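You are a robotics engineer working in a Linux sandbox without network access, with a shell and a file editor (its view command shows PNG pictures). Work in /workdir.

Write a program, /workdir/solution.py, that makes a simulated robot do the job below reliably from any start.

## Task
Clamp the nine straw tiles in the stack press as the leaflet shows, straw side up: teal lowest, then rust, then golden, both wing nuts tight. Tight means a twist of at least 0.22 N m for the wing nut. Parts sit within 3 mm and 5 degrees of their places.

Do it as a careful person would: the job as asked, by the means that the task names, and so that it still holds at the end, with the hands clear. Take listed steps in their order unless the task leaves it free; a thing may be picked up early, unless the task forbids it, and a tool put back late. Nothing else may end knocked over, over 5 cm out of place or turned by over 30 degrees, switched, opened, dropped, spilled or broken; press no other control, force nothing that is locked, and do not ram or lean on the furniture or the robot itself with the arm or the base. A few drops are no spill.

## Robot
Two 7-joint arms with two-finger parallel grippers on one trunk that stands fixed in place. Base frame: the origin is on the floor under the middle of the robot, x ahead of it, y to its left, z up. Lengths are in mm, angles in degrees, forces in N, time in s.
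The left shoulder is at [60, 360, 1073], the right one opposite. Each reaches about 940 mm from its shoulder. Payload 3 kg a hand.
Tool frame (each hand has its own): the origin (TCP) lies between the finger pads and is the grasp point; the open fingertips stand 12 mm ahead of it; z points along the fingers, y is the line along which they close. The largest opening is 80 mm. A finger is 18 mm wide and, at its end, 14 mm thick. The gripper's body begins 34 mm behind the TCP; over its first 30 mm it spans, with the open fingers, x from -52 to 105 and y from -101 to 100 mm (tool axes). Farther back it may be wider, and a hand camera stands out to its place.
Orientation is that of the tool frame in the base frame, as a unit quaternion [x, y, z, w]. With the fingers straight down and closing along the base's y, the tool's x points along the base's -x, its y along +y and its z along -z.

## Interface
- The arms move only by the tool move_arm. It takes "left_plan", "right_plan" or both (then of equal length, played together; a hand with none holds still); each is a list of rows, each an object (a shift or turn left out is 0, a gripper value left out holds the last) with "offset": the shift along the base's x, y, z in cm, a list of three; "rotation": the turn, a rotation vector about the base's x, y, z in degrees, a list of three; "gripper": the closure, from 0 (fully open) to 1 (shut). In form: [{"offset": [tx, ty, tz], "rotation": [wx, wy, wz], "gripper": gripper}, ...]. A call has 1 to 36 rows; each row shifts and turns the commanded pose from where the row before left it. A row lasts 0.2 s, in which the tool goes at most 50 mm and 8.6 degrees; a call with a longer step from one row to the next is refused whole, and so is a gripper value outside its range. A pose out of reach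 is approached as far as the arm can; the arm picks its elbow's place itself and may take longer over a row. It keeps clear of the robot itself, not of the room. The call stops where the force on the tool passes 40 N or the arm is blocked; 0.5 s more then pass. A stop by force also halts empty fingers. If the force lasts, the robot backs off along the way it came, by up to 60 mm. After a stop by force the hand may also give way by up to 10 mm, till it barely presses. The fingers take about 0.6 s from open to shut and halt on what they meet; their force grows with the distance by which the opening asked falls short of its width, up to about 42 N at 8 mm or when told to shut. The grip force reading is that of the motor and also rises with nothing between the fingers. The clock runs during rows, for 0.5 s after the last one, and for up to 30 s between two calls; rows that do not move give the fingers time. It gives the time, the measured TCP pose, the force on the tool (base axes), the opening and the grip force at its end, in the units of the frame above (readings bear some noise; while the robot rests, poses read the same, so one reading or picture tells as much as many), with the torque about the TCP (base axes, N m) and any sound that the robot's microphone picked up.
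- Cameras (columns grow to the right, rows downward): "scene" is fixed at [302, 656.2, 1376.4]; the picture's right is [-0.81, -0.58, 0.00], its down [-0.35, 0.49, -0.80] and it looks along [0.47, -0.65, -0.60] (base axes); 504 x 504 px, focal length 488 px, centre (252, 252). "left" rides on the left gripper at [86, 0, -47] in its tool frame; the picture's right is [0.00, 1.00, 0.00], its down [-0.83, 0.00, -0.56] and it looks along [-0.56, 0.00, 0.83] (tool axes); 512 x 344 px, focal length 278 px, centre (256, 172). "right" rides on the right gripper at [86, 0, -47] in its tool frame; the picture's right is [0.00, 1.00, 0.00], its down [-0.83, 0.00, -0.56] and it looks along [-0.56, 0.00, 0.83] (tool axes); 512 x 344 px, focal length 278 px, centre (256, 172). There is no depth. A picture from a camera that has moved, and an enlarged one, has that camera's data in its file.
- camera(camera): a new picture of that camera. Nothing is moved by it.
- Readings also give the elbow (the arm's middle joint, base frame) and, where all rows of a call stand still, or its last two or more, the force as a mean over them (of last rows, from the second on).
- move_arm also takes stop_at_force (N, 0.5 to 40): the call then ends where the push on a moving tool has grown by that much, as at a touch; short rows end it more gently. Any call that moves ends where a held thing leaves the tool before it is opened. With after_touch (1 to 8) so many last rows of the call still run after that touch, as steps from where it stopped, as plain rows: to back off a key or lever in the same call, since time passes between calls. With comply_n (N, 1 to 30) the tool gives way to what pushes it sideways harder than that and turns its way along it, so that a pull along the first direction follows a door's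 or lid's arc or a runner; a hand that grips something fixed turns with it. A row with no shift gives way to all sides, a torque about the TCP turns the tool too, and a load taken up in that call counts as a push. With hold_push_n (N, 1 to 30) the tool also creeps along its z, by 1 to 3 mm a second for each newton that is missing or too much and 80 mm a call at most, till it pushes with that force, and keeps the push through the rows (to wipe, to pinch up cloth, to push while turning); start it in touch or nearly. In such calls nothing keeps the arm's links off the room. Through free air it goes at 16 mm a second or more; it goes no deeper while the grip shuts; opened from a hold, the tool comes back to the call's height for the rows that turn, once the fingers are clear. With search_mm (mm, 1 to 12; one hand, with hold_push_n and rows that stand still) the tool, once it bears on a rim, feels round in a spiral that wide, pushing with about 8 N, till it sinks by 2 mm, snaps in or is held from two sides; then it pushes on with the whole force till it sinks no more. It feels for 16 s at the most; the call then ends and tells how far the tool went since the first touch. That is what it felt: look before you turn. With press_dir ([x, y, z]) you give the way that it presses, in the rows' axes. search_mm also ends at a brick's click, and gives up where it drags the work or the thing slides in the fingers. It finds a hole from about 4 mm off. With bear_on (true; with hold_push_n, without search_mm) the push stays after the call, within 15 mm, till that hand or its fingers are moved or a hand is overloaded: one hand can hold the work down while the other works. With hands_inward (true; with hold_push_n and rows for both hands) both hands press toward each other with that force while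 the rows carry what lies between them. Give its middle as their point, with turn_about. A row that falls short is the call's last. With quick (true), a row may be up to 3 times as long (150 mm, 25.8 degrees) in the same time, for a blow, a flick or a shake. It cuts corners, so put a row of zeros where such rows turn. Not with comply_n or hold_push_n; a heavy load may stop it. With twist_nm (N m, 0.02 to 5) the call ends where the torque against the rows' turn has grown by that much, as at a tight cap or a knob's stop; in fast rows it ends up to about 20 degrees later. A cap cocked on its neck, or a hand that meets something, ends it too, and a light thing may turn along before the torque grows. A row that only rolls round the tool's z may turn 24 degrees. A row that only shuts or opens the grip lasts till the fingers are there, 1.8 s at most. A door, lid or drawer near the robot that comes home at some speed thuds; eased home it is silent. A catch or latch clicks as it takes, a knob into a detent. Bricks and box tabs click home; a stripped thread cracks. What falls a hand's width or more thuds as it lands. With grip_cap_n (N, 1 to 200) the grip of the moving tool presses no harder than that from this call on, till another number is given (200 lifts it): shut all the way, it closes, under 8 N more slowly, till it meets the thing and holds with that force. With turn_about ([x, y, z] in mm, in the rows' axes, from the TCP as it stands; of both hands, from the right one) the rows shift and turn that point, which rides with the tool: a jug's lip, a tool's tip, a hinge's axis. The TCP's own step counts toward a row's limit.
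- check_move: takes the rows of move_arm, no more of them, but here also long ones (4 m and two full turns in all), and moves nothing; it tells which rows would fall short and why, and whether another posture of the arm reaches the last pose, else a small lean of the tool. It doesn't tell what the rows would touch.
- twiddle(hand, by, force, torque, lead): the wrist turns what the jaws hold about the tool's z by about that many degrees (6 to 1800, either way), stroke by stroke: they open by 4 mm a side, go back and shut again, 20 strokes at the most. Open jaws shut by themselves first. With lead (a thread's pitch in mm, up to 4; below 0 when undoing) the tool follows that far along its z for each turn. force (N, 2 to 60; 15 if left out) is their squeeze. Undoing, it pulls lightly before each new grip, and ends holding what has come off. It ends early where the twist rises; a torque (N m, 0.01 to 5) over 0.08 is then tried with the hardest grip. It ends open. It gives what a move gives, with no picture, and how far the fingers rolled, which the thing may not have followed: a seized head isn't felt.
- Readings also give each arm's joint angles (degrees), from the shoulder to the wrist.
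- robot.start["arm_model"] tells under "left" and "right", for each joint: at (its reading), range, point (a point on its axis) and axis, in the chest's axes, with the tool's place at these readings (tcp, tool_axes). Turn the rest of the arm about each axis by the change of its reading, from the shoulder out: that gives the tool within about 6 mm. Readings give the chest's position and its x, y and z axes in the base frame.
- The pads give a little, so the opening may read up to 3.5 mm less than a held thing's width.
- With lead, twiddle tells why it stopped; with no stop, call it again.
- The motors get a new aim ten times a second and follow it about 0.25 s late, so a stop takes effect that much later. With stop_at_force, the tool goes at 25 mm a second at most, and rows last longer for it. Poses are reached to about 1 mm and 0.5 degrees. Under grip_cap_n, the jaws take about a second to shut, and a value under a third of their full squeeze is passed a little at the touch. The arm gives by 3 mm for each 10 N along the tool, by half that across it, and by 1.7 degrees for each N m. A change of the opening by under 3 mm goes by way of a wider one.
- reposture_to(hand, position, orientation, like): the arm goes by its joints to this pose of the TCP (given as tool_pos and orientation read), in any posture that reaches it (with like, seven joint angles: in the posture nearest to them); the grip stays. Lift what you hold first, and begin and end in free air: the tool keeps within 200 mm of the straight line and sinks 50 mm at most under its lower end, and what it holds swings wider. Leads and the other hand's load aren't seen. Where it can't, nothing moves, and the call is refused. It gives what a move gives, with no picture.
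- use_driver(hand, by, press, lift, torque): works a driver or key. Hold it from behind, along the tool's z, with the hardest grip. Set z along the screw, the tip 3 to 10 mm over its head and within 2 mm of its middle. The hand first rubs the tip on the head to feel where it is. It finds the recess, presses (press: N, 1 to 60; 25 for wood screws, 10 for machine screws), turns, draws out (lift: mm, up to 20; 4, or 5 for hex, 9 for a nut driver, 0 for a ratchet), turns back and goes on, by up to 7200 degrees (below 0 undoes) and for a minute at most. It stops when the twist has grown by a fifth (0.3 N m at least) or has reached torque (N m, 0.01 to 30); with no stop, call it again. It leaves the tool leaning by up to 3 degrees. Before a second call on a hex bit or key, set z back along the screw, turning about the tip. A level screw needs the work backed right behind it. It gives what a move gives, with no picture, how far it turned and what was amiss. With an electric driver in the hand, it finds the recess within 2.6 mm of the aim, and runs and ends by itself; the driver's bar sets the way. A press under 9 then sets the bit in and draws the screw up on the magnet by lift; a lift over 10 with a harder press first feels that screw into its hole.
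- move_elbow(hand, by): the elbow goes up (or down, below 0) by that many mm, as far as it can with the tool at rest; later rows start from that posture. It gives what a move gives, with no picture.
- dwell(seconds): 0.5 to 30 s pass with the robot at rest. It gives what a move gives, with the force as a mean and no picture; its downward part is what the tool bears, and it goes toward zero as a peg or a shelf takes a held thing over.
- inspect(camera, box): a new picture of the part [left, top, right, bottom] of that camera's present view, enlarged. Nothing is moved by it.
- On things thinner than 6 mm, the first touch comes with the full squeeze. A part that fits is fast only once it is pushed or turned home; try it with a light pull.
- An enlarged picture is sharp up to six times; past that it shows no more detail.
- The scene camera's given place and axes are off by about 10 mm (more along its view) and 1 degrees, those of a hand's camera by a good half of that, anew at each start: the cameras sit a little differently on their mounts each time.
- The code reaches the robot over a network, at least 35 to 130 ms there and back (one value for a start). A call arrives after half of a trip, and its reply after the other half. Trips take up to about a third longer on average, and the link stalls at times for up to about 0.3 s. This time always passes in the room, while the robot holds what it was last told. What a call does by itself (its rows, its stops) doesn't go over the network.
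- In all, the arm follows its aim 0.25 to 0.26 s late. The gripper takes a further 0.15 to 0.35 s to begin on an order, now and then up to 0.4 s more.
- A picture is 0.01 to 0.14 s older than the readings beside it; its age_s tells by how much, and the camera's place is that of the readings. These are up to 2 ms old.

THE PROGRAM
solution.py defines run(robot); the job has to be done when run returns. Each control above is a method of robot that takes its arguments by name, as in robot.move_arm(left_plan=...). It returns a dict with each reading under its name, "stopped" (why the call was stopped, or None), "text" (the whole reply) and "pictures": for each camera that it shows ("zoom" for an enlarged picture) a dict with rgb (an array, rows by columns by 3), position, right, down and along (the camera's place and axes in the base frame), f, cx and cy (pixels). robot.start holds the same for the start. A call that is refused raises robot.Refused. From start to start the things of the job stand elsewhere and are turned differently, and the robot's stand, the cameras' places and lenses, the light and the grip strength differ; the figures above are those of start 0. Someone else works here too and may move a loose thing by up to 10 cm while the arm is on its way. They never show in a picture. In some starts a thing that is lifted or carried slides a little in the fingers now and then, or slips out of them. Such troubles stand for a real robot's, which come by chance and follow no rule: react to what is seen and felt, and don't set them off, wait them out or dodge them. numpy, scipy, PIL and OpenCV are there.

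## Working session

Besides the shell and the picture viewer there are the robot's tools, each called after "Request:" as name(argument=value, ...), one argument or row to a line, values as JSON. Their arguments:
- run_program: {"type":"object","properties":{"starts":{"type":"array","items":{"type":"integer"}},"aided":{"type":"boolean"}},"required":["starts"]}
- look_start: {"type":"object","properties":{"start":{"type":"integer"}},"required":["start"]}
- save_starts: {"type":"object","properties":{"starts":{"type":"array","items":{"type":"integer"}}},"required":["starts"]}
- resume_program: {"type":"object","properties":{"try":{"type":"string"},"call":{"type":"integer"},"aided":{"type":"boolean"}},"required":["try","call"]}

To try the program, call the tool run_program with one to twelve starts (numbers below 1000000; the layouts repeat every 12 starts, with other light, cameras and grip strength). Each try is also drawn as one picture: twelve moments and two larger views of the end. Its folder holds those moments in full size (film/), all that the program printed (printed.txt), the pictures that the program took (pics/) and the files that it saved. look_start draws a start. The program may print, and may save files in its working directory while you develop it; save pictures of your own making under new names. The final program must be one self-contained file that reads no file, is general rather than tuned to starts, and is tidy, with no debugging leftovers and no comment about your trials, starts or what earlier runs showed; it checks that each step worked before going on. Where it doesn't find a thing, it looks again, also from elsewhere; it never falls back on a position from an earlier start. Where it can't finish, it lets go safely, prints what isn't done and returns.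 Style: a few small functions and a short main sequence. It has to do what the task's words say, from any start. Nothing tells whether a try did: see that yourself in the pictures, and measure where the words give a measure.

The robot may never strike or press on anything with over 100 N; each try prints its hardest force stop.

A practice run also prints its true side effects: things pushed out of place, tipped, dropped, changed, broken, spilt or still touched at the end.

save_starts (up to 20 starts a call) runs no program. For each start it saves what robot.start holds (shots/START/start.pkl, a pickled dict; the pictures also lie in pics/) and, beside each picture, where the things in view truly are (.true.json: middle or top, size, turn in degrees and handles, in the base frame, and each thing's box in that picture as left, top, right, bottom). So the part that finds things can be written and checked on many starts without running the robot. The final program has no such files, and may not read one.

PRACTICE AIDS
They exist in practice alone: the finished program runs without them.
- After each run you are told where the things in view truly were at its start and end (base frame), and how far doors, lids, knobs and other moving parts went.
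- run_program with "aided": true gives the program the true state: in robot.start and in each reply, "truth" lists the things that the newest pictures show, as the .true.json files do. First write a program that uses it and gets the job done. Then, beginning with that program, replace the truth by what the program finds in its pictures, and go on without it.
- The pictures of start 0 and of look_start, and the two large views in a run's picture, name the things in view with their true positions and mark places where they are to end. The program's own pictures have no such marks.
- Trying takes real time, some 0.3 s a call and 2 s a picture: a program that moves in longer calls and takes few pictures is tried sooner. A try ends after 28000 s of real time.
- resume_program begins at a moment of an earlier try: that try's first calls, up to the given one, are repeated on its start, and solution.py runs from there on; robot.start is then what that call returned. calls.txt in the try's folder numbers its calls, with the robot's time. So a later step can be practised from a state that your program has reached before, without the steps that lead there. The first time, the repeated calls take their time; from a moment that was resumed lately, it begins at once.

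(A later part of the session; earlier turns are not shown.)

```bash
cd /workdir; cat src/70_actions.py
```

```text
# ---------------------------------------------------------------- handling the parts

HOVER = 45
TILTS = {BAR: (0, -2, 2, -3, 3), CAUL: (0, -2, 2, -4, 4), **{kind: (0, -3, 3, -6, 6) for kind in (*TILES, WASHER)}}


class Fitter:
    """The two hands at work on the bench."""

    def __init__(self, robot):
        self.bench = Bench()
        self.left, self.right = self.hands = Hand(robot, "left"), Hand(robot, "right")

    @property
    def base(self):
        return self.bench.stack[0].at

    def other(self, hand):
        return self.right if hand is self.left else self.left

    def nearer_hand(self, at):
        return min(self.hands, key=lambda hand: norm(at[:3, 3] - hand.shoulder))

    def park(self, hand):
        home = hand_pose(400, 340 * hand.sign, 960)
        if gap(hand.at, home)[0] > 20:
            hand.travel(home, self.bench.obstacles())

    def go(self, hand, end):
        """Take the hand to this pose, with the other one out of its way."""
        self.park(self.other(hand))
        hand.travel(end, self.bench.obstacles())

    def calibrate(self, hand):
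        """Find how the hand's camera sits on its mount, from pictures of the press taken from all round."""
        views, s = [], hand.sign
        hand.height_error = np.eye(4)
        hand.set_width(80)
        for stance in [(640, 60 * s, 1030), (650, 40 * s, 900, 0, 20), (720, 30 * s, 930, 70 * s, -15),
                       (710, 70 * s, 930, 0, -10, 15 * s), (740, 90 * s, 910, -90 * s, 10),
                       (760, 90 * s, 920, -130 * s, -20)]:
            self.go(hand, hand_pose(*stance))
            views.append(hand.look())
        hand.mount_error, matches = find_mount_error(views, TABLE)
        for view in views:
            view.camera = view.stated @ hand.mount_error
        fits = [fit(BASE.outline, base.at, views, (3, 3, 4, 0.05, 0.05, 1), 5) for base in detect(views[0], [BASE])[0]]
        at, share = max(fits, key=lambda found: found[1], default=(None, 0))
        if matches < 60 or share < 0.7:
            raise Trouble("the press was not found")
        hand.height_error = pose(z=TABLE - at[2, 3])
        self.bench.start_stack(at)
        self.bench.update(views[0])
        self.survey(590, 280 * s)

    def bring_near(self, x):
        """Where a stud stands too far off for an upright hand to turn its nut, pull the bare base nearer by it."""
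        for _ in range(3):
            stud = self.base @ pose(x, 0, STUD_TIP - 20)
            hand = self.nearer_hand(stud)
            outward = hand.middle_yaw(stud) + 45 * hand.sign
            spare = hand.spare_reach(hand_pose(*stud[:2, 3], stud[2, 3] + 80, outward))
            if spare > 0:
                return
            tool = hand_pose(*stud[:3, 3], outward, 20)
            hand.set_width(30)
            self.go(hand, pose(z=HOVER) @ tool)
            hand.settle(tool, 1)
            hand.set_width(0)
            hand.move(pose(*apply(pose(rz=outward), [spare - 12, 0, 0])) @ hand.at, 2)
            hand.set_width(30)
            hand.rise(HOVER)
            self.calibrate(hand)
        raise Trouble("the press stands out of reach")

    def survey(self, x, y):
        hand = self.left if y > 0 else self.right
        hand.set_width(80)
        self.go(hand, hand_pose(x, y, 1080))
        view = hand.look()
        self.bench.update(view)
        return view

    def find(self, kind):
        """As long as a part of this kind is missing, look for it, from one place after another."""
        side, views = 1 if kind in PLANKS else -1, []
        for x, y in [(590, 280), (590, 20), (590, -280), (700, 380), (680, 150)]:
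            if self.bench.misses(kind):
                views.append(self.survey(x, y * side))
        if self.bench.misses(kind):
            self.bench.find_fallen(views, kind)

    def drag(self, thing):
        """Draw a part over the table with the fingertips."""
        hand = self.nearer_hand(thing.at)
        tool, shift = plan_drag(self.bench, hand, thing)
        hand.set_width(SHUT)
        self.go(hand, pose(z=10) @ tool)
        hand.bear_down(8, np.linspace((0, 0), shift, 25), rest=8)
        hand.rise(HOVER)
        self.bench.loose.remove(thing)
        self.survey(590, np.clip(thing.at[1, 3], -280, 280))

    def approach(self, carry):
        """Hover over a loose part and measure it; gives the carry, trimmed, if the part lies about as expected."""
        hand, thing, kind, expected = carry.hand, carry.thing, carry.thing.kind, carry.thing.at
        hand.set_width(carry.grip.span + OPEN_BY)
        self.go(hand, pose(z=HOVER) @ carry.start @ carry.grip.tool)
        view, turn = self.bench.past_others(hand.look(), thing), 200 / kind.size[0]
        if kind in (NUT, TOPPLED):
            thing.kind, thing.at, share = match_nut(view, expected)
        if thing.kind is not TOPPLED:
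            spread = (5, 5, 0.7, 0.1, 0.1, turn) if tilt_of(thing.at) < 3 else (4, 4, 3, 4, min(4, turn), turn)
            thing.at, share = refit(thing.kind.outline, thing.at, view, spread, 7)
        if kind in TILES and share < 0.8:
            raised, better = fit_fallen(kind, expected, [view])
            if better > share + 0.2:
                thing.at, share = raised.at, better
        if share < 0.6:
            self.bench.loose.remove(thing)
            raise Trouble(f"the {kind.name} is not where it was")
        distance, angle = gap(expected, thing.at)
        if thing.kind is kind and distance < 12 and angle < 15:
            return carry._replace(start=thing.at @ inv(expected) @ carry.start)
        return None

    def take(self, carry):
        hand, grip, thing, kind = carry.hand, carry.grip, carry.thing, carry.thing.kind
        self.bench.loose.remove(thing)
        tool = carry.start @ grip.tool
        hand.settle(pose(z=kind.size[2] + 4) @ tool, 1)
        if not hand.move(tool, 2, stop_at_force=5):
            hand.settle(tool, 0.8)
        elif gap(hand.at, tool)[0] > 3.5:
            raise Trouble("the fingers met something")
        if not hand.shut_on(grip.span - grip.slack, grip.span + 2):
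            raise Trouble(f"the {kind.name} was missed")
        aside = (inv(tool) @ hand.at)[:3, 3]
        hand.load = Thing(kind, inv(grip.tool @ pose(x=aside[0], z=aside[2])))
        hand.rise(HOVER)
        if not hand.holds():
            raise Trouble(f"the {kind.name} has slipped out")

    def check_load(self, hand, view):
        """See that the part has not slid in the fingers (a plank may droop); gives it as a thing in the room."""
        kind, expected = hand.load.kind, hand.at @ hand.load.at
        spread = (7, 0.5, 7, 0.3, 6 if kind in PLANKS else 1, 0.5)
        at, share = refit(kind.outline, expected, view.past(self.bench.stack), spread, 8)
        points = kind.outline[view.shows(apply(expected, kind.outline[:, 0])), 0]
        slide = np.median(norm(view.project(apply(at, points)) - view.project(apply(expected, points)), axis=1))
        if not hand.holds() or share < 0.5 or (slide > 7 and kind not in PLANKS):
            raise Trouble(f"the {kind.name} has slipped")
        if kind in PLANKS:
            hand.load.at = inv(hand.at) @ at
        return Thing(kind, hand.at @ hand.load.at)

    def release(self, hand, width=0):
        hand.set_width(max(width, hand.width + OPEN_BY))
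        thing, hand.load = Thing(hand.load.kind, hand.at @ hand.load.at), None
        hand.rise(HOVER)
        return thing

    def set_down(self, hand, at):
        self.go(hand, pose(z=12) @ at @ inv(hand.load.at))
        hand.bear_down(3, rest=16)
        thing = self.release(hand)
        self.bench.loose.append(Thing(thing.kind, pose(*thing.at[:2, 3], at[2, 3], rz=yaw_of(thing.at))))

    def put_right(self, thing):
        """Stand a toppled nut up, turn a tile over, or lay a stray part on the open table."""
        ways = ways_at(self.hands, thing.kind, thing.at, self.bench.obstacles(thing), TILTS.get(thing.kind, (0,)))
        carry = cheapest(thing, ways, ways)
        if carry is None:
            self.drag(thing)
        elif carry := self.approach(carry):
            self.take(carry)
            if carry.grip is TOPPLED.grips[0]:
                self.stand_up(carry.hand)
            elif carry.grip is FLIPPED.grips[0]:
                self.turn_over(carry.hand)
            else:
                self.set_down(carry.hand, safe_spot(self.bench, carry.hand))

    def turn_over(self, giver):
        """Pass the held tile to the other hand, which takes it from the straw side and lays it down."""
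        taker = self.other(giver)
        apart = {hand: hand_pose(620, 250 * hand.sign, 1000) for hand in self.hands}
        facing = {hand: hand_pose(640, 10.5 * hand.sign, 1000, 0, -45 * hand.sign, 90 * hand.sign)
                  for hand in self.hands}
        taker.set_width(70)
        for hand in (giver, taker):
            hand.travel(apart[hand], self.bench.obstacles())
            hand.settle(facing[hand] @ pose(z=-60))
        for hand in (giver, taker):
            hand.settle(facing[hand])
        if not taker.shut_on(43, 55):
            raise Trouble("the tile was not handed over")
        giver.set_width(70)
        giver.load, taker.load = None, Thing(FLIPPED, inv(FLIPPED.grips[0].tool))
        for hand in (giver, taker):
            hand.settle(facing[hand] @ pose(z=-60), 5)
            hand.settle(apart[hand], 5)
        self.set_down(taker, safe_spot(self.bench, taker))
        self.bench.loose.pop()

    def stand_up(self, hand):
        """Set the held nut upright on the pressure bar, where the hand has room to lie level."""
        spot = self.base @ pose(35 * hand.sign, 0, BAR_TOP, rz=180 + 20 * hand.sign)
        tipped = spot @ inv(NEARLY_UPRIGHT)
        above = hand_pose(*hand.drawn_in(np.r_[spot[:2, 3], 940, hand.stance(tipped @ inv(hand.load.at))[3], 0, 0]))
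        self.go(hand, above)
        self.set_down(hand, tipped)
        self.bench.loose[-1] = Thing(NUT, spot)
        self.go(hand, above)

    def fetch(self, kind, ends):
        """Take a part of this kind in a grip that suits one of the ends; gives that carry."""
        if not ends:
            raise Trouble(f"the place for the {kind.name} cannot be reached")
        for _ in range(12):
            self.find(kind)
            if self.bench.strays():
                self.put_right(self.bench.strays()[0])
                continue
            things = [thing for thing in self.bench.loose if thing.kind is kind]
            if not things:
                raise Trouble(f"no {kind.name} was found")
            carries = filter(None, (plan_carry(self.bench, self.hands, thing, ends) for thing in things))
            carry = min(carries, key=lambda carry: carry.cost, default=None)
            if carry and carry.final and kind in PLANKS:
                self.preview(carry)
            if carry is None:
                self.drag(things[0])
            elif carry := self.approach(carry):
                self.take(carry)
                if carry.final:
                    return carry
                self.set_down(carry.hand, carry.end)
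        raise Trouble(f"no {kind.name} could be taken")

    def preview(self, carry):
        """Measure the press from where the hand will hold a plank, since that will hide it."""
        self.go(carry.hand, pose(z=TABLE + STUD_TIP + 14 - carry.end[2, 3]) @ carry.end @ carry.grip.tool)
        self.bench.measure_stack(carry.hand.look())

    def aim(self, hand, place):
        """Hold the part just over its pocket or stud; gives the tool's pose with the part at its place."""
        kind = hand.load.kind
        entry = BEAD + 3 if kind in TILES else STUD_TIP + 4 - place[2, 3]
        self.go(hand, pose(z=max(HOVER, entry + 10)) @ self.base @ place @ inv(hand.load.at))
        view = hand.look()
        held = self.check_load(hand, view)
        if kind not in PLANKS:
            self.bench.measure_stack(view.past([held]))
        tool = self.base @ place @ inv(hand.load.at)
        if hand.spare_reach(tool) < -3 or clearance(tool, GRIPPER, self.bench.obstacles()) == 0:
            raise Trouble(f"the {kind.name} sits badly in the fingers")
        hand.settle(pose(z=entry) @ tool, point=hand.load.at[:3, 3])
        return tool

    def lower(self, hand, tool):
        """Bring the held part down into its place; tells whether it got there."""
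        def short():
            return (hand.at @ hand.load.at - tool @ hand.load.at)[2, 3]

        if hand.load.kind in PLANKS:
            for _ in range(4):
                if short() > 2.5:
                    hand.wriggle_down()
                    hand.move(pose(z=-short() - 2) @ hand.at, 3, stop_at_force=8)
        elif not (hand.seat() if hand.load.kind in TILES else hand.feel_in()):
            return False
        return short() < 2.5

    def put(self, hand, place):
        for _ in range(3):
            if self.lower(hand, self.aim(hand, place)):
                return
        raise Trouble(f"the {hand.load.kind.name} does not go down")

    def check_placed(self, hand, thing):
        """See that the part lies at its place; if not, it counts as loose again."""
        view = hand.look()
        self.bench.stack.append(thing)
        self.bench.measure_stack(view)
        at, share = refit(thing.kind.outline, thing.at, self.bench.past_others(view, thing), (4, 4, 0.3, 1, 1, 5), 7)
        distance, angle = gap(thing.at, at)
        if share < 0.5 or distance > 3.5 or (angle > 4 and thing.kind is not WASHER):
            self.bench.stack.remove(thing)
            self.bench.loose.append(Thing(thing.kind, pose(*at[:3, 3], rz=yaw_of(at))))
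            raise Trouble(f"the {thing.kind.name} does not lie right")

    def add(self, kind, x, z):
        """Put one part on the stack, x along the press and z above the table."""
        base = self.base
        carry = self.fetch(kind, ways_at(self.hands, kind, base @ pose(x, 0, z), self.bench.obstacles(), TILTS[kind]))
        hand = carry.hand
        self.put(hand, inv(base) @ carry.end)
        self.release(hand)
        self.check_placed(hand, Thing(kind, self.base @ pose(x, 0, z)))

    def recover(self):
        """After trouble: free the hands and look at the table anew."""
        for hand in [hand for hand in self.hands if hand.at[0, 3] > 500]:
            if hand.load and hand.holds():
                self.set_down(hand, safe_spot(self.bench, hand))
            hand.load = None
            hand.set_width(max(hand.width, 30) + OPEN_BY)
            hand.rise(HOVER)
            self.survey(590, np.clip(hand.at[1, 3], -280, 280))
            if len(self.bench.stack) == 1:
                self.calibrate(hand)  # the bare base may have been moved

    def let_go(self):
        """Lay down whatever is held where it is, and take the hands clear."""
        for hand in self.hands:
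            with suppress(Trouble, hand.robot.Refused):
                if hand.load:
                    hand.move(pose(z=TABLE - hand.at[2, 3]) @ hand.at, 10, stop_at_force=4)
                    self.release(hand)
                hand.set_width(max(hand.width, 50))
                self.park(hand)
```

```bash
cd /workdir; cat src/80_nuts.py src/90_main.py src/45_detect.py
```

```text
# ---------------------------------------------------------------- the wing nuts

SNUG, TWISTS = 0.11, (0.2, 0.36, 0.36)  # N m; the last round tries that both nuts have stayed tight


class Screwing:
    """The work on one stud's nut, in half turns. at is the nut's pose, once that work has begun."""

    def __init__(self, fitter, x):
        self.fitter, self.x, self.at = fitter, x, None
        self.hand = fitter.nearer_hand(fitter.base @ pose(x))

    @property
    def tool(self):
        """The pose at which the next stroke begins."""
        tools = (self.at @ pose(rz=turn) @ HUB_GRIPS[-1].tool for turn in (0, 180))
        return min(tools, key=lambda tool: abs(self.hand.wrist_turn(tool) - 30))

    def start(self):
        """Set a nut on the stud and turn it till it has caught the thread."""
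        fitter, hand, again = self.fitter, self.hand, self.at is not None
        tip = pose(*apply(fitter.base, [self.x, 0, STUD_TIP]))
        self.at = tip @ pose(rz=hand.middle_yaw(tip) + 110)
        place, ends = inv(fitter.base) @ self.at, {(hand, number): Way(0, self.at) for number in range(len(HUB_GRIPS))}
        if again and self.take_over() and self.catches():
            return
        if not hand.load:
            fitter.fetch(NUT, ends)
        for _ in range(5):
            fitter.aim(hand, place)
            hand.feel_in()
            if self.catches():
                return
        raise Trouble("the wing nut does not catch the thread")

    def take_over(self):
        """Look for a nut that has been left on the stud's tip, and grip it; tells whether there is one."""
        self.hand.set_width(56)
        self.fitter.go(self.hand, pose(z=HOVER) @ self.tool)
        _, at, share = match_nut(self.hand.look(), self.at)
        with suppress(Trouble):
            if share > 0.5:
                self.at = pose(*self.at[:3, 3], rz=yaw_of(at))
                self.grip()
                self.hand.load = Thing(NUT, inv(HUB_GRIPS[-1].tool))
        return bool(self.hand.load)

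    def catches(self):
        """Turn the held nut under a light push; tells whether it then holds against a pull, and if so lets it go."""
        hand = self.hand
        hand.roll(max(-180, -90 - hand.wrist_turn(hand.at)), 12, hold_push_n=4)
        x, y, z = hand.at[:3, 3]
        self.at = pose(x, y, TABLE + STUD_TIP - PITCH, rz=yaw_of(hand.at @ hand.load.at))
        hand.move(pose(z=5) @ hand.at, 1)
        if hand.at[2, 3] < z + 1.5:
            self.fitter.bench.stack.append(self.fitter.release(hand, 56))
        return not hand.load

    def grip(self):
        hand = self.hand
        hand.set_width(56)
        if gap(hand.at, self.tool)[0] > 10:
            self.fitter.go(hand, pose(z=25) @ self.tool)
        hand.settle(self.tool, 0.8)
        hand.set_width(0)
        if not 13 < hand.width < 22:
            raise Trouble("the wing nut was missed")

    def note(self):
        """Work out the nut's pose from where the hand has got to."""
        hand = self.hand
        turned = hand.stance(hand.at)[3] - hand.stance(self.tool)[3]
        self.at = pose(*0.06 * hand.force[:2], PITCH * turned / 360) @ self.at @ pose(rz=turned)

    def run_down(self, strokes, step):
        """Turn on by so many half turns, in rows of step degrees; tells whether the nut has come to bear."""
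        hand, stop = self.hand, None
        for _ in range(strokes):
            if not stop:
                self.grip()
                stop = hand.roll(-90 - hand.wrist_turn(hand.at), step, twist_nm=SNUG)
                self.note()
        self.leave()
        return bool(stop)

    def tighten(self, twist):
        """Turn on in small steps till the nut withstands this twist."""
        hand = self.hand
        self.grip()
        for _ in range(200):
            hand.roll(-1.5, 1.5)
            if hand.moment[2] > twist and hand.twist() > twist:
                self.note()
                return self.leave()
            if hand.wrist_turn(hand.at) < -120:
                self.note()
                self.grip()
        self.note()
        raise Trouble("the wing nut does not get tight")

    def leave(self):
        self.hand.set_width(56)
        self.hand.rise(HOVER)

    def is_down(self):
        return self.at[2, 3] < TABLE + BAR_TOP + WASHER.size[2] + 3


# ---------------------------------------------------------------- the job

def layers():
    """The parts in the leaflet's order, each with its place: along the press and above the table."""
    z = BASE.size[2]
    for kind in (TEAL, CAUL, RUST, CAUL, GOLDEN, BAR, WASHER):
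        for x in POCKETS if kind in TILES else STUDS if kind is WASHER else (0,):
            yield kind, x, z
        z += kind.size[2]


def persist(fitter, step, *arguments):
    """Do a step; after trouble, put things in order and try it again."""
    for attempt in range(12):
        try:
            if attempt:
                fitter.recover()
            return step(*arguments)
        except (Trouble, fitter.left.robot.Refused) as trouble:
            last = trouble
    raise Trouble(last)


def clamp(fitter):
    """Screw both nuts down evenly, so that the bar stays level, and tighten them in turn."""
    nuts = [Screwing(fitter, x) for x in STUDS]
    for nut in nuts:
        persist(fitter, nut.start)
        persist(fitter, nut.run_down, 8, 10)
    for _ in range(6):
        if all([persist(fitter, nut.run_down, 1, 6) for nut in nuts]):
            break
    for twist, nut in product(TWISTS, nuts):
        persist(fitter, nut.tighten, twist)
    if not all(nut.is_down() for nut in nuts):
        raise Trouble("a wing nut has got tight above its seat")


def run(robot):
    fitter = Fitter(robot)
    try:
        for hand in fitter.hands:
            persist(fitter, fitter.calibrate, hand)
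        for x in STUDS:
            persist(fitter, fitter.bring_near, x)
        for layer in layers():
            persist(fitter, fitter.add, *layer)
        clamp(fitter)
        print("The nine tiles are in the press, and both wing nuts are tight.")
    except Trouble as trouble:
        stacked = [thing.kind for thing in fitter.bench.stack]
        left_over = [f"{count - stacked.count(kind)} x {kind.name}" for kind, count in LOOSE.items()
                     if stacked.count(kind) < count]
        print(f"Not done: {trouble}. The press is not clamped. Parts not on it: {', '.join(left_over) or 'none'}.")
    fitter.let_go()


# ---------------------------------------------------------------- finding parts

# Surface tints: log(red / green) and log(blue / green), less those of the table.
TINTS = dict(table=(0, 0), shadow=(-0.35, -0.35), gloom=(-0.05, -0.8), teal=(-0.65, 0.35), rust=(0.88, -0.44),
             straw=(0.44, -0.27), walnut=(0.65, -0.33), grey=(0.25, 0.24), brass=(0.46, -1.05), plywood=(0.41, 0.03))
STEP = 2
GRID = level_grid((530, 1130), (-600, 600), TABLE + 7, STEP)


def label_tints(view, grid):
    """A mask for each tint, as seen from above; and where the view shows anything."""
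    def tint_of(colours):
        logs = np.log(colours + 8.0)
        return np.stack([logs[..., 0] - logs[..., 1], logs[..., 2] - logs[..., 1], logs[..., 1]], -1)

    pixels = tint_of(view.rgb[::4, ::4]).reshape(-1, 3)
    green = pixels[(pixels[:, :2] < -0.07).all(1)]
    table = np.median(green[green[:, 2] >= np.median(green[:, 2])], 0) if len(green) else np.zeros(3)
    colours, seen = view.from_above(grid)
    tint = tint_of(colours) - table
    nearest = norm(tint[..., None, :2] - np.array(list(TINTS.values())), axis=-1).argmin(-1)
    masks = {name: seen & (nearest == k) for k, name in enumerate(TINTS)}
    masks["glare"] = masks["grey"] & (tint[..., 2] > 0.2)
    return masks, seen


def likeness(kind, masks):
    """How much each place looks like this kind of part; washed-out places count for a share."""
    washed = 0.5 * masks["glare"] + 0.3 * masks["plywood"]
    return np.max([washed * (kind not in PLANKS), *(masks[name] for name in kind.tints)], 0)


def stencil(kind, yaw, step):
    """Masks of a part's footprint and of a band round it, each summing to one."""
    half = int((norm(kind.size[:2]) / 2 + 16) / step)
    body = np.zeros((2 * half + 1,) * 2, np.uint8)
    corners = kind.footprint @ pose(rz=yaw)[:2, :2].T / step + half
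    cv2.fillConvexPoly(body, np.rint(corners * 16).astype(np.int32), 1, shift=4)
    distance = cv2.distanceTransform(1 - body, cv2.DIST_L2, 3) * step
    inside, band = np.float32(cv2.erode(body, None)), np.float32((distance > 6) & (distance < 14))
    return inside / inside.sum(), band / band.sum()


def likely_places(kind, filled, crowded):
    """Poses at which the part's footprint is filled with its own tints and has free table round it."""
    every = 2 if kind.size[0] > 100 else 1
    grid, filled, crowded = (np.float32(layer[::every, ::every]) for layer in (GRID, filled, crowded))
    yaws = np.arange(0, 360 / kind.turns, 4 if every > 1 else 15)
    scores = np.array([cv2.filter2D(filled, -1, inside) - cv2.filter2D(crowded, -1, band)
                       for inside, band in (stencil(kind, yaw, every * STEP) for yaw in yaws)])
    best, turn = scores.max(0), scores.argmax(0)
    while best.max() > 0.55:
        cell = np.unravel_index(best.argmax(), best.shape)
        guess = Thing(kind, pose(*grid[cell][:2], TABLE, rz=yaws[turn[cell]]))
        best[guess.covers(grid, 10)] = 0
        yield guess.at


def blobs(mask):
    """The numbered blobs of a mask, without their thin parts, and each one's area (mm^2)."""
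    solid = cv2.morphologyEx(np.uint8(mask), cv2.MORPH_OPEN, np.ones((5, 5)))
    _, labels, stats, _ = cv2.connectedComponentsWithStats(solid)
    return labels, np.r_[0, stats[1:, cv2.CC_STAT_AREA] * STEP ** 2]


def bulky(mask, seen):
    """The blobs that are too large for small parts, or run out of the view."""
    labels, areas = blobs(mask)
    large = areas > 9000
    large[labels[cv2.dilate(np.uint8(~seen), None, borderValue=1) > 0]] = True
    return cv2.dilate(np.uint8(large[labels] & (labels > 0)), None, iterations=2) > 0


def explained(view, thing):
    return thing.covers(GRID, 4) | hidden(view.camera[:3, 3], GRID - [0, 0, 7], thing.at, thing.kind.boxes[0])


def plank_kind(view, at):
    """Which plank lies here. Their tints can be alike, but only a caul has ribs across it."""
    colours, seen = view.from_above(apply(at, level_grid((-70, 70), (-6, 7), CAUL.size[2], 1)))
    shades = np.log(colours.mean(0)[seen.all(0)] + 40)
    return CAUL if (norm(shades[5:] - shades[:-5], axis=1) > 0.2).sum() > 10 else BAR


def detect(view, kinds):
    """The parts that lie flat on the table; and masks of anything else, of white and of all that is seen."""
    masks, seen = label_tints(view, GRID)
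    other, things = seen & ~(masks["table"] | masks["shadow"] | masks["gloom"]), []
    for kind in kinds:
        free = other if kind.size[0] > 100 else other & ~bulky(other, seen)
        for guess in likely_places(kind, free * likeness(kind, masks), 0.8 * other + 0.3 * ~seen):
            shape = plank_kind(view, guess) if kind in PLANKS else kind
            at, share = fit(shape.outline, guess, [view], (6, 6, 1, 0.1, 0.1, min(20, 800 / kind.size[0])), 9)
            thing = Thing(shape, at)
            if share > (0.35 if kind is NUT else 0.5) and view.shows(thing.corners()).all() and at[1, 3] < 480:
                things.append(thing)
                other &= ~explained(view, thing)
    return things, other, masks["glare"], seen


def match_nut(view, guess):
    """How a nut near the guess rests: its kind, its pose and how well that matches.

    On the table it goes by the silhouette; on the bar, which looks too much like brass, by the edges."""
    if guess[2, 3] > TABLE + 20:
        fits = [fit(NUT.outline, guess @ pose(rz=turn), [view], (8, 8, 0.7, 0.1, 0.1, 10), 10)
                for turn in range(-90, 90, 15)]
        return NUT, *max(fits, key=lambda found: found[1])
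    x, y, z = guess[:3, 3]
    grid, eye = level_grid((x - 45, x + 45), (y - 45, y + 45), z + 8, 0.5), view.camera[:3, 3]
    masks, seen = label_tints(view, grid)
    brass = cv2.medianBlur(np.uint8(masks["brass"] | masks["straw"]), 3)
    _, labels = cv2.connectedComponents(cv2.morphologyEx(brass, cv2.MORPH_CLOSE, np.ones((9, 9))))
    blob = labels == np.bincount(labels[60:120, 60:120].ravel(), minlength=2)[1:].argmax() + 1

    def silhouette(at):
        mask = np.zeros(blob.shape, np.uint8)
        for solid in NUT_SOLIDS:
            rays = apply(at, solid) - eye
            cells = (eye + rays * (z + 8 - eye[2]) / rays[:, 2:] - grid[0, 0])[:, :2] / 0.5
            cv2.fillConvexPoly(mask, cv2.convexHull(np.int32(16 * cells)), 1, shift=4)
        return (mask > 0) & seen

    matches = [(NUT, guess, 0.0)]
    for (kind, rest), turn in product(NUT_RESTS, range(-90, 270, 4)):
        at = guess @ pose(rz=turn)
        shape = silhouette(at @ rest)
        if turn < 360 / kind.turns - 90 and blob.any() and shape.any():
            at = pose(*grid[blob].mean(0) - grid[shape].mean(0)) @ at
            shape = silhouette(at @ rest)
            matches.append((kind, at, (shape & blob).sum() / (shape | blob).sum()))
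    return max(matches, key=lambda match: match[2])


def fit_fallen(kind, guess, views):
    """A fallen part near the guess, and how well it matches; tiles and planks may lie aslant."""
    if kind is NUT:
        kind, at, share = match_nut(views[0], guess)
    elif kind is WASHER:
        at, share = fit(kind.outline, guess, views, (6, 6, 1, 0.1, 0.1, 1), 9)
    else:
        at, (pitch, roll) = pose(z=5) @ guess, 700 / kind.size[:2]
        for scale in (1, 0.5):
            at, share = fit(kind.outline, at, views, scale * np.array([6, 6, 8, roll, pitch, pitch]), 10 * scale)
    return Thing(kind, at), share


def leaflet_face(mask):
    """Points on the leaflet, which leans back from the straight front edge of its blob."""
    front = GRID[np.arange(len(mask)), mask.argmax(1)][mask.any(1)]
    if not len(front):
        return front

    def edge_at(yaw):
        local = apply(pose(rz=-yaw), front)
        return local[abs(local[:, 0] - np.percentile(local[:, 0], 10)) < 5]

    yaw = max(range(-40, 41), key=lambda yaw: len(edge_at(yaw)))
    (x, low, _), (_, high, _) = edge_at(yaw).min(0), edge_at(yaw).max(0)
    face = level_grid((x, x + 200), (low - 3, high + 6), TABLE, 4).reshape(-1, 3)
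    face[:, 2] += np.minimum(2.2 * (face[:, 0] - x) + 4, 275)
    return apply(pose(rz=yaw), face)


class Bench:
    """What is known of the table: the stack (base first), the loose parts, the leaflet and any other clutter."""

    def __init__(self):
        self.stack, self.loose = [], []
        self.clutter, self.leaflet = np.zeros(GRID.shape[:2]), np.zeros(GRID.shape[:2], bool)

    def strays(self):
        return [thing for thing in self.loose if thing.kind not in LOOSE or not thing.lies_flat()]

    def misses(self, kind):
        return sum(thing.kind is kind for thing in self.stack + self.loose) < LOOSE[kind] and not self.strays()

    def update(self, view):
        view = view.past(self.stack)
        things, other, white, seen = detect(view, LOOSE)
        for old in self.loose:
            replaced = any(new.covers(old.at[:3, 3], 5) for new in things)
            if not replaced and (not seen[old.covers(GRID, 12)].all() or other[old.covers(GRID, 0)].mean() > 0.8):
                things.append(old)
                other &= ~explained(view, old)
        self.loose = things
        labels, areas = blobs(other)
        paper = (areas > 9000) & (np.bincount(labels[white], minlength=len(areas)) * STEP ** 2 > areas / 3)
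        self.leaflet |= np.maximum.accumulate(paper[labels], axis=1)
        self.clutter[seen] = 55 * ((labels > 0) & (GRID[..., 0] > 570))[seen]

    def start_stack(self, at):
        self.stack = [Thing(BASE, pose(*at[:2, 3], TABLE, rz=yaw_of(at) % 180))]

    def find_fallen(self, views, kind):
        """Look for a part that has fallen over, or onto others, or onto the press."""
        known = self.loose + [thing for thing in self.stack if thing.kind is kind]
        taken = [thing.covers(GRID, 6 if thing.kind is kind else -8) for thing in known]
        free = ~np.any([self.leaflet, GRID[..., 1] > 480, *taken], 0)
        top = max(thing.at[2, 3] + thing.kind.size[2] for thing in self.stack if thing.kind not in (WASHER, NUT))
        levels = [(0, free), (top - TABLE, free & self.stack[0].covers(GRID, 0))]
        views, found = [view.past(self.stack) for view in views], []
        for view, shape, (height, where) in product(views, [kind] + [FLIPPED] * (kind in TILES), levels):
            masks, _ = label_tints(view, GRID + [0, 0, height + kind.size[2] - 7])
            own = where * likeness(shape, masks)
            found += [fit_fallen(shape, pose(z=height) @ guess, [view] + [v for v in views if v is not view])
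                      for guess in likely_places(shape, own, 0.3 * own)]
        thing, share = max(found, key=lambda match: match[1], default=(None, 0))
        if share > 0.55:
            self.loose.append(thing)
            self.clutter[thing.covers(GRID, 70)] = self.clutter[thing.covers(GRID, 70)].clip(0, 10)
            self.clutter[thing.covers(GRID, 8)] = 0

    def past_others(self, view, thing):
        return view.past([other for other in self.stack + self.loose if other is not thing])

    def measure_stack(self, view):
        """Move the stack, as one piece, to where the view shows it."""
        base, edges = self.stack[0], []
        for thing in self.stack:
            outline = moved(thing.kind.outline, thing.at)
            edges.append(outline[self.past_others(view, thing).shows(outline[:, 0])])
        at, share = refit(moved(np.vstack(edges), inv(base.at)), base.at, view, (3, 3, 1, 0.02, 0.02, 0.5), 5)
        if share < 0.4:
            raise Trouble("the press is not where it was")
        change = pose(*at[:3, 3], rz=yaw_of(at)) @ inv(base.at)
        for thing in self.stack:
            thing.at = change @ thing.at

    def obstacles(self, but=None):
        """Points on everything that stands on the table."""
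        clutter = np.dstack([GRID[..., :2], TABLE + self.clutter])[::3, ::3]
        clutter = clutter[((self.clutter > 0) & ~self.leaflet)[::3, ::3]]
        parts = [apply(thing.at, thing.kind.surface) for thing in self.stack + self.loose if thing is not but]
        return np.vstack([clutter, leaflet_face(self.leaflet), *parts])
```

```bash
cd /workdir; cat src/10_geometry.py src/40_parts.py; sed -n 60,119p src/30_edges.py
```

```text
"""Loads the stack press: teal tiles, caul, rust tiles, caul, golden tiles, bar, washers, wing nuts."""
from collections import namedtuple
from contextlib import suppress
from copy import copy
from itertools import islice, product

import cv2
import numpy as np
from numpy.linalg import inv, norm
from scipy.ndimage import gaussian_filter1d
from scipy.optimize import least_squares
from scipy.spatial.transform import Rotation


class Trouble(Exception):
    """A step did not work."""


# ---------------------------------------------------------------- geometry

def pose(x=0.0, y=0.0, z=0.0, rx=0.0, ry=0.0, rz=0.0):
    """A 4 x 4 pose from a shift (mm) and a rotation vector (degrees)."""
    m = np.eye(4)
    m[:3, :3] = Rotation.from_rotvec([rx, ry, rz], degrees=True).as_matrix()
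    m[:3, 3] = x, y, z
    return m


def hand_pose(x, y, z, yaw=0.0, lean=0.0, roll=0.0):
    """Fingers down; at yaw 0 the camera is on the robot's side, and lean tips the hand that way."""
    return pose(x, y, z, rz=yaw) @ pose(ry=180 - lean) @ pose(rx=roll)


def apply(m, points):
    return np.asarray(points, float) @ m[:3, :3].T + m[:3, 3]


def turn_of(m):
    return Rotation.from_matrix(m[:3, :3]).as_rotvec(degrees=True)


def yaw_of(m):
    return np.degrees(np.arctan2(m[1, 0], m[0, 0]))


def tilt_of(m):
    return np.degrees(np.arccos(np.clip(m[2, 2], -1, 1)))


def gap(a, b):
    """Distance (mm) and angle (degrees) between two poses."""
    return norm(a[:3, 3] - b[:3, 3]), norm(turn_of(inv(a) @ b))


def level_grid(x_range, y_range, z, step):
    x, y = np.meshgrid(np.arange(*x_range, step), np.arange(*y_range, step))
    return np.dstack([x, y, np.full(x.shape, z)]).astype(float)


def hidden(eye, points, frame, box):
    """Which points are hidden from the eye by a box (two corners, in the given frame)."""
    eye, points = apply(inv(frame), eye), apply(inv(frame), points)
    hits = (np.array(box)[:, None] - eye) / (points.reshape(-1, 3) - eye + 1e-9)
    enter, leave = hits.min(0).max(-1), hits.max(0).min(-1)
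    return ((enter < leave) & (enter < 1) & (leave > 0)).reshape(points.shape[:-1])


def corners_of(boxes):
    return np.array([corner for box in boxes for corner in product(*np.transpose(box))])


def distance_to(boxes, points):
    """The least distance between some boxes (two corners each) and some points."""
    boxes = np.array(boxes, float)
    beyond = np.maximum(np.maximum(boxes[:, :1] - points, points - boxes[:, 1:]), 0)
    return np.sqrt((beyond ** 2).sum(-1).min(initial=1e6))


# ---------------------------------------------------------------- the parts
# Each part's origin is the middle of its underside, with x along its length.

TABLE, BAR_TOP, STUD_TIP = 740, 94, 109  # above the floor; above the table
STUDS, POCKETS, BEAD, PITCH = (110, -110), (0, 60, -60), 2, 1.25
WING = [(8.5, 3), (17.5, 6), (20.8, 17.5), (18.8, 21.5), (13, 21.5), (6, 10.5)]

# tool: the tool's pose in the part's frame; span: between the fingers; slack: how much less that may turn out
Grip = namedtuple("Grip", "cost tool span slack", defaults=[4.5])


def grips(span, tip_gap, offsets=(0,), leans=(0,), yaws=(0,), cost=0):
    """Grips with the fingertips tip_gap above the part's underside, at these offsets along it."""
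    return [Grip(cost + abs(lean) / 5 + abs(offset - np.mean(offsets)) / 5,
                 hand_pose(offset, 0, tip_gap + 9 * abs(np.sin(np.radians(lean))), yaw, lean) @ pose(z=-12), span)
            for offset, lean, yaw in product(offsets, leans, yaws)]


class Kind:
    """size: length, width, height; turns: its symmetry about z; tints: see TINTS."""

    def __init__(self, name, size, outline, tints, turns, grips=(), footprint=None):
        self.name, self.size, self.outline = name, np.array(size), outline
        self.tints, self.turns, self.grips = tints, turns, grips
        self.footprint = rectangle(*size[:2]) if footprint is None else np.array(footprint)
        self.boxes = [np.array([(-0.5, -0.5, 0), (0.5, 0.5, 1)]) * size]
        shares = np.linspace(0, 1, int(size[1] / 8) + 2)
        border = rim(self.footprint, size[2], 4)[:, 0]
        self.surface = np.vstack([border * [1, share, 1] for share in shares])


class Thing:
    def __init__(self, kind, at):
        self.kind, self.at = kind, at

    def corners(self):
        return apply(self.at, np.pad(self.kind.footprint, ((0, 0), (0, 1))))

    def lies_flat(self):
        return self.at[2, 3] < TABLE + 3 and tilt_of(self.at) < 3

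    def covers(self, points, margin):
        return (abs(apply(inv(self.at), points)[..., :2]) < self.kind.size[:2] / 2 + margin).all(-1)


def beads(z):
    return np.vstack([rim(rectangle(179, 56), z + BEAD)]
                     + [rim(rectangle(49.6, 49.6, x)[::-1], z + BEAD) for x in POCKETS])


def plank(height):
    return np.vstack([prism(rectangle(254, 56), 0, height)]
                     + [rim(circle(9.7, x)[::-1], height) for x in STUDS])


def caul():
    edges = plank(12)
    return np.vstack([edges[(abs(edges[:, 0, 0]) > 90) | (edges[:, 0, 2] < 12)], beads(12)])


def ring(diameter, bore, height):
    return np.vstack([prism(circle(diameter, count=36), 0, height), rim(circle(bore)[::-1], height)])


def wings():
    wing = prism(WING, -2.2, 2.2, 1.5)
    wing = wing[(wing[:, 0, 0] > 9) & (abs(wing[:, 1, 2]) < 0.5)]
    return np.vstack([moved(wing, pose(rz=turn) @ pose(rx=90)) for turn in (0, 180)])


def tile(name, *tints):
    return Kind(name, (48, 48, 10), prism(rectangle(48, 48), 0, 10, spacing=2), tints, 4,
                grips(48, 3.5, range(-15, 16, 5), range(-35, 26, 5)))


LEANS = range(-30, 21, 10)
PLANK_GRIPS = grips(56, 2, range(-80, -39, 10), LEANS)
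BASE = Kind("base", (270, 90, 22), np.vstack([beads(22), rounded_block(270, 90, 22, 3)]
            + [prism(circle(8, x), 80, STUD_TIP - 2, rims=()) for x in STUDS]), ("grey", "brass"), 2)
BASE.boxes += [np.array([(x - 4, -4, 22), (x + 4, 4, STUD_TIP)]) for x in STUDS]
BASE.surface = np.vstack([BASE.surface] + [np.c_[circle(8, x, 8), [z] * 8]
                                           for x in STUDS for z in range(STUD_TIP, 20, -5)])
CAUL = Kind("caul", (254, 56, 12), caul(), ("straw", "brass", "plywood", "walnut"), 2, PLANK_GRIPS)
for board in (BASE, CAUL):
    board.boxes.append(np.array([(-90, -28, 0), (90, 28, board.size[2] + BEAD)]))
BAR = Kind("pressure bar", (254, 56, 18), plank(18), ("walnut", "rust"), 2, PLANK_GRIPS)
TEAL, RUST = tile("teal tile", "teal"), tile("rust tile", "rust", "walnut")
GOLDEN = tile("golden tile", "straw", "brass")
HUB_GRIPS = grips(17, 3, yaws=(22.5, -22.5))
ROUGH_GRIPS = [grip._replace(slack=34) for grip in grips(42, 2, leans=LEANS, yaws=range(0, 360, 30), cost=50)]
NUT = Kind("wing nut", (42, 17.6, 22), np.vstack([ring(17.6, 8.4, 10), wings()]), ("brass", "straw"), 2,
           HUB_GRIPS + grips(42, 6, leans=LEANS, yaws=[90]) + ROUGH_GRIPS,
           [(-21, -3), (0, -10), (21, -3), (21, 3), (0, 10), (-21, 3)])
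WASHER = Kind("washer", (24, 24, 8), ring(24, 9.3, 8), ("grey", "plywood"), 12,
              grips(24, 1.5, leans=LEANS), circle(24))
PLANKS, TILES = (CAUL, BAR), (TEAL, RUST, GOLDEN)
LOOSE = {CAUL: 2, BAR: 1, TEAL: 3, RUST: 3, GOLDEN: 3, NUT: 2, WASHER: 2}  # how many there are of each

# Parts that have fallen over are put right in their first grip; the others serve to get them into the open.
# A toppled nut has its wings towards +y.
FLIPPED = tile("upturned tile", "plywood")
FLIPPED.grips = grips(48, 3.5, cost=-50) + FLIPPED.grips
TOPPLED = Kind("toppled wing nut", (42, 24, 18), None, (), 1,
               [Grip(0, pose(y=2) @ grip.tool, 41) for grip in grips(41, 0.3, leans=[10], yaws=[-90])] + ROUGH_GRIPS)
NEARLY_UPRIGHT = pose(y=-11, z=10, rx=-95)
NUT_SOLIDS = [[(x, y, z - 11) for x, y in circle(17.6) for z in (0, 10)],
              *([(side * x, y, z - 11) for x, z in WING for y in (-2.2, 2.2)] for side in (1, -1))]
NUT_RESTS = [(NUT, pose(z=11)), (TOPPLED, pose(z=7.5, rx=-122)),
             *((TOPPLED, pose(z=8.8, rx=-7) @ pose(ry=roll) @ pose(rx=-90)) for roll in (18, -18))]
    points, across = points[keep], np.cross(sight[keep], directions[keep])
    across /= norm(across, axis=1, keepdims=True)
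    local = across @ at[:3, :3]
    shifts = np.hstack([local, np.radians(np.cross(outline[keep, 0], local))])
    if not keep.any():
        return np.zeros((0, STEPS.size)), shifts
    line = points[:, None] + across[:, None] * (reach * STEPS)[:, None]
    colours = 0
    for along in (-0.7, 0, 0.7):
        uv = view.project(line + along * directions[keep][:, None]).astype(np.float32)
        colours += cv2.remap(view.shades, uv[..., 0], uv[..., 1], cv2.INTER_LINEAR, borderMode=cv2.BORDER_REPLICATE)
    pixel = np.median(norm(sight[keep], axis=1)) / view.f
    blur = max(0.6, 0.6 * pixel / (reach * (STEPS[1] - STEPS[0])))
    strength = norm(gaussian_filter1d(colours / 3, blur, axis=1, order=1, mode="nearest"), axis=2) * blur
    return strength / (strength.max(1, keepdims=True) + 0.02), shifts


STEPS = np.linspace(-1, 1, 41)


def fit(outline, guess, views, spread, reach):
    """Move the outline from its guess onto the pictures' edges.

    spread: how far off the guess may be, per axis of the part (mm, degrees); reach: the same for an edge (mm).
    Gives the pose and the share of samples that lie on an edge."""
    spread, change, share = np.array(spread, float), np.zeros(6), 0.0
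    pixel = min(norm(view.camera[:3, 3] - guess[:3, 3]) / view.f for view in views)
    finest = max(1.2, 3 * pixel)
    trials = np.random.default_rng(0).uniform(-1, 1, (2500, 6)) * spread
    for stage, span in enumerate([reach, max(finest, reach / 2), max(finest, reach / 4), finest, finest]):
        found = [edge_profiles(view, outline, guess @ pose(*change), span) for view in views]
        strength, shifts = (np.vstack(part) for part in zip(*found))
        if len(shifts) < 10:
            return guess, 0.0
        step, rows = np.zeros(6), np.arange(len(shifts))
        if stage < 2:
            tried = trials / 3 ** stage
            wide = np.pad(gaussian_filter1d(strength, 1.5, axis=1), ((0, 0), (1, 1)))
            cells = np.clip(np.rint(tried @ shifts.T / span * 20) + 21, 0, 42).astype(int)
            step = tried[wide[rows, cells].sum(1).argmax()]
        window = np.exp(-0.5 * ((STEPS - (shifts @ step)[:, None] / span) / (0.25 if stage < 2 else 0.5)) ** 2)
        peak = (strength * window)[:, 1:-1].argmax(1) + 1
        before, top, after = (strength[rows, peak + k] for k in (-1, 0, 1))
        nudge = np.clip((after - before) / np.maximum(2 * (2 * top - before - after), 1e-6), -1.5, 1.5)
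        offsets = (STEPS[peak] + nudge / 20) * span
        for _ in range(6):
            misses = (offsets - shifts @ step) / (span / 6)
            weights = top ** 2 / (1 + misses ** 2) / (span / 3) ** 2
            prior = 1 / spread ** 2
            step = np.linalg.solve(shifts.T * weights @ shifts + np.diag(prior),
                                   shifts.T * weights @ offsets - prior * change)
        change = change + step
        share = np.mean((abs(misses) < 2) & (top > 0.4))
    return guess @ pose(*change), share


def refit(outline, guess, view, spread, reach):
    """The better of a narrow and a wide fit, since a like edge nearby can draw the wide one away."""
    return max(fit(outline, guess, [view], np.minimum(spread, 2), 3), fit(outline, guess, [view], spread, reach),
               key=lambda found: found[1])
```

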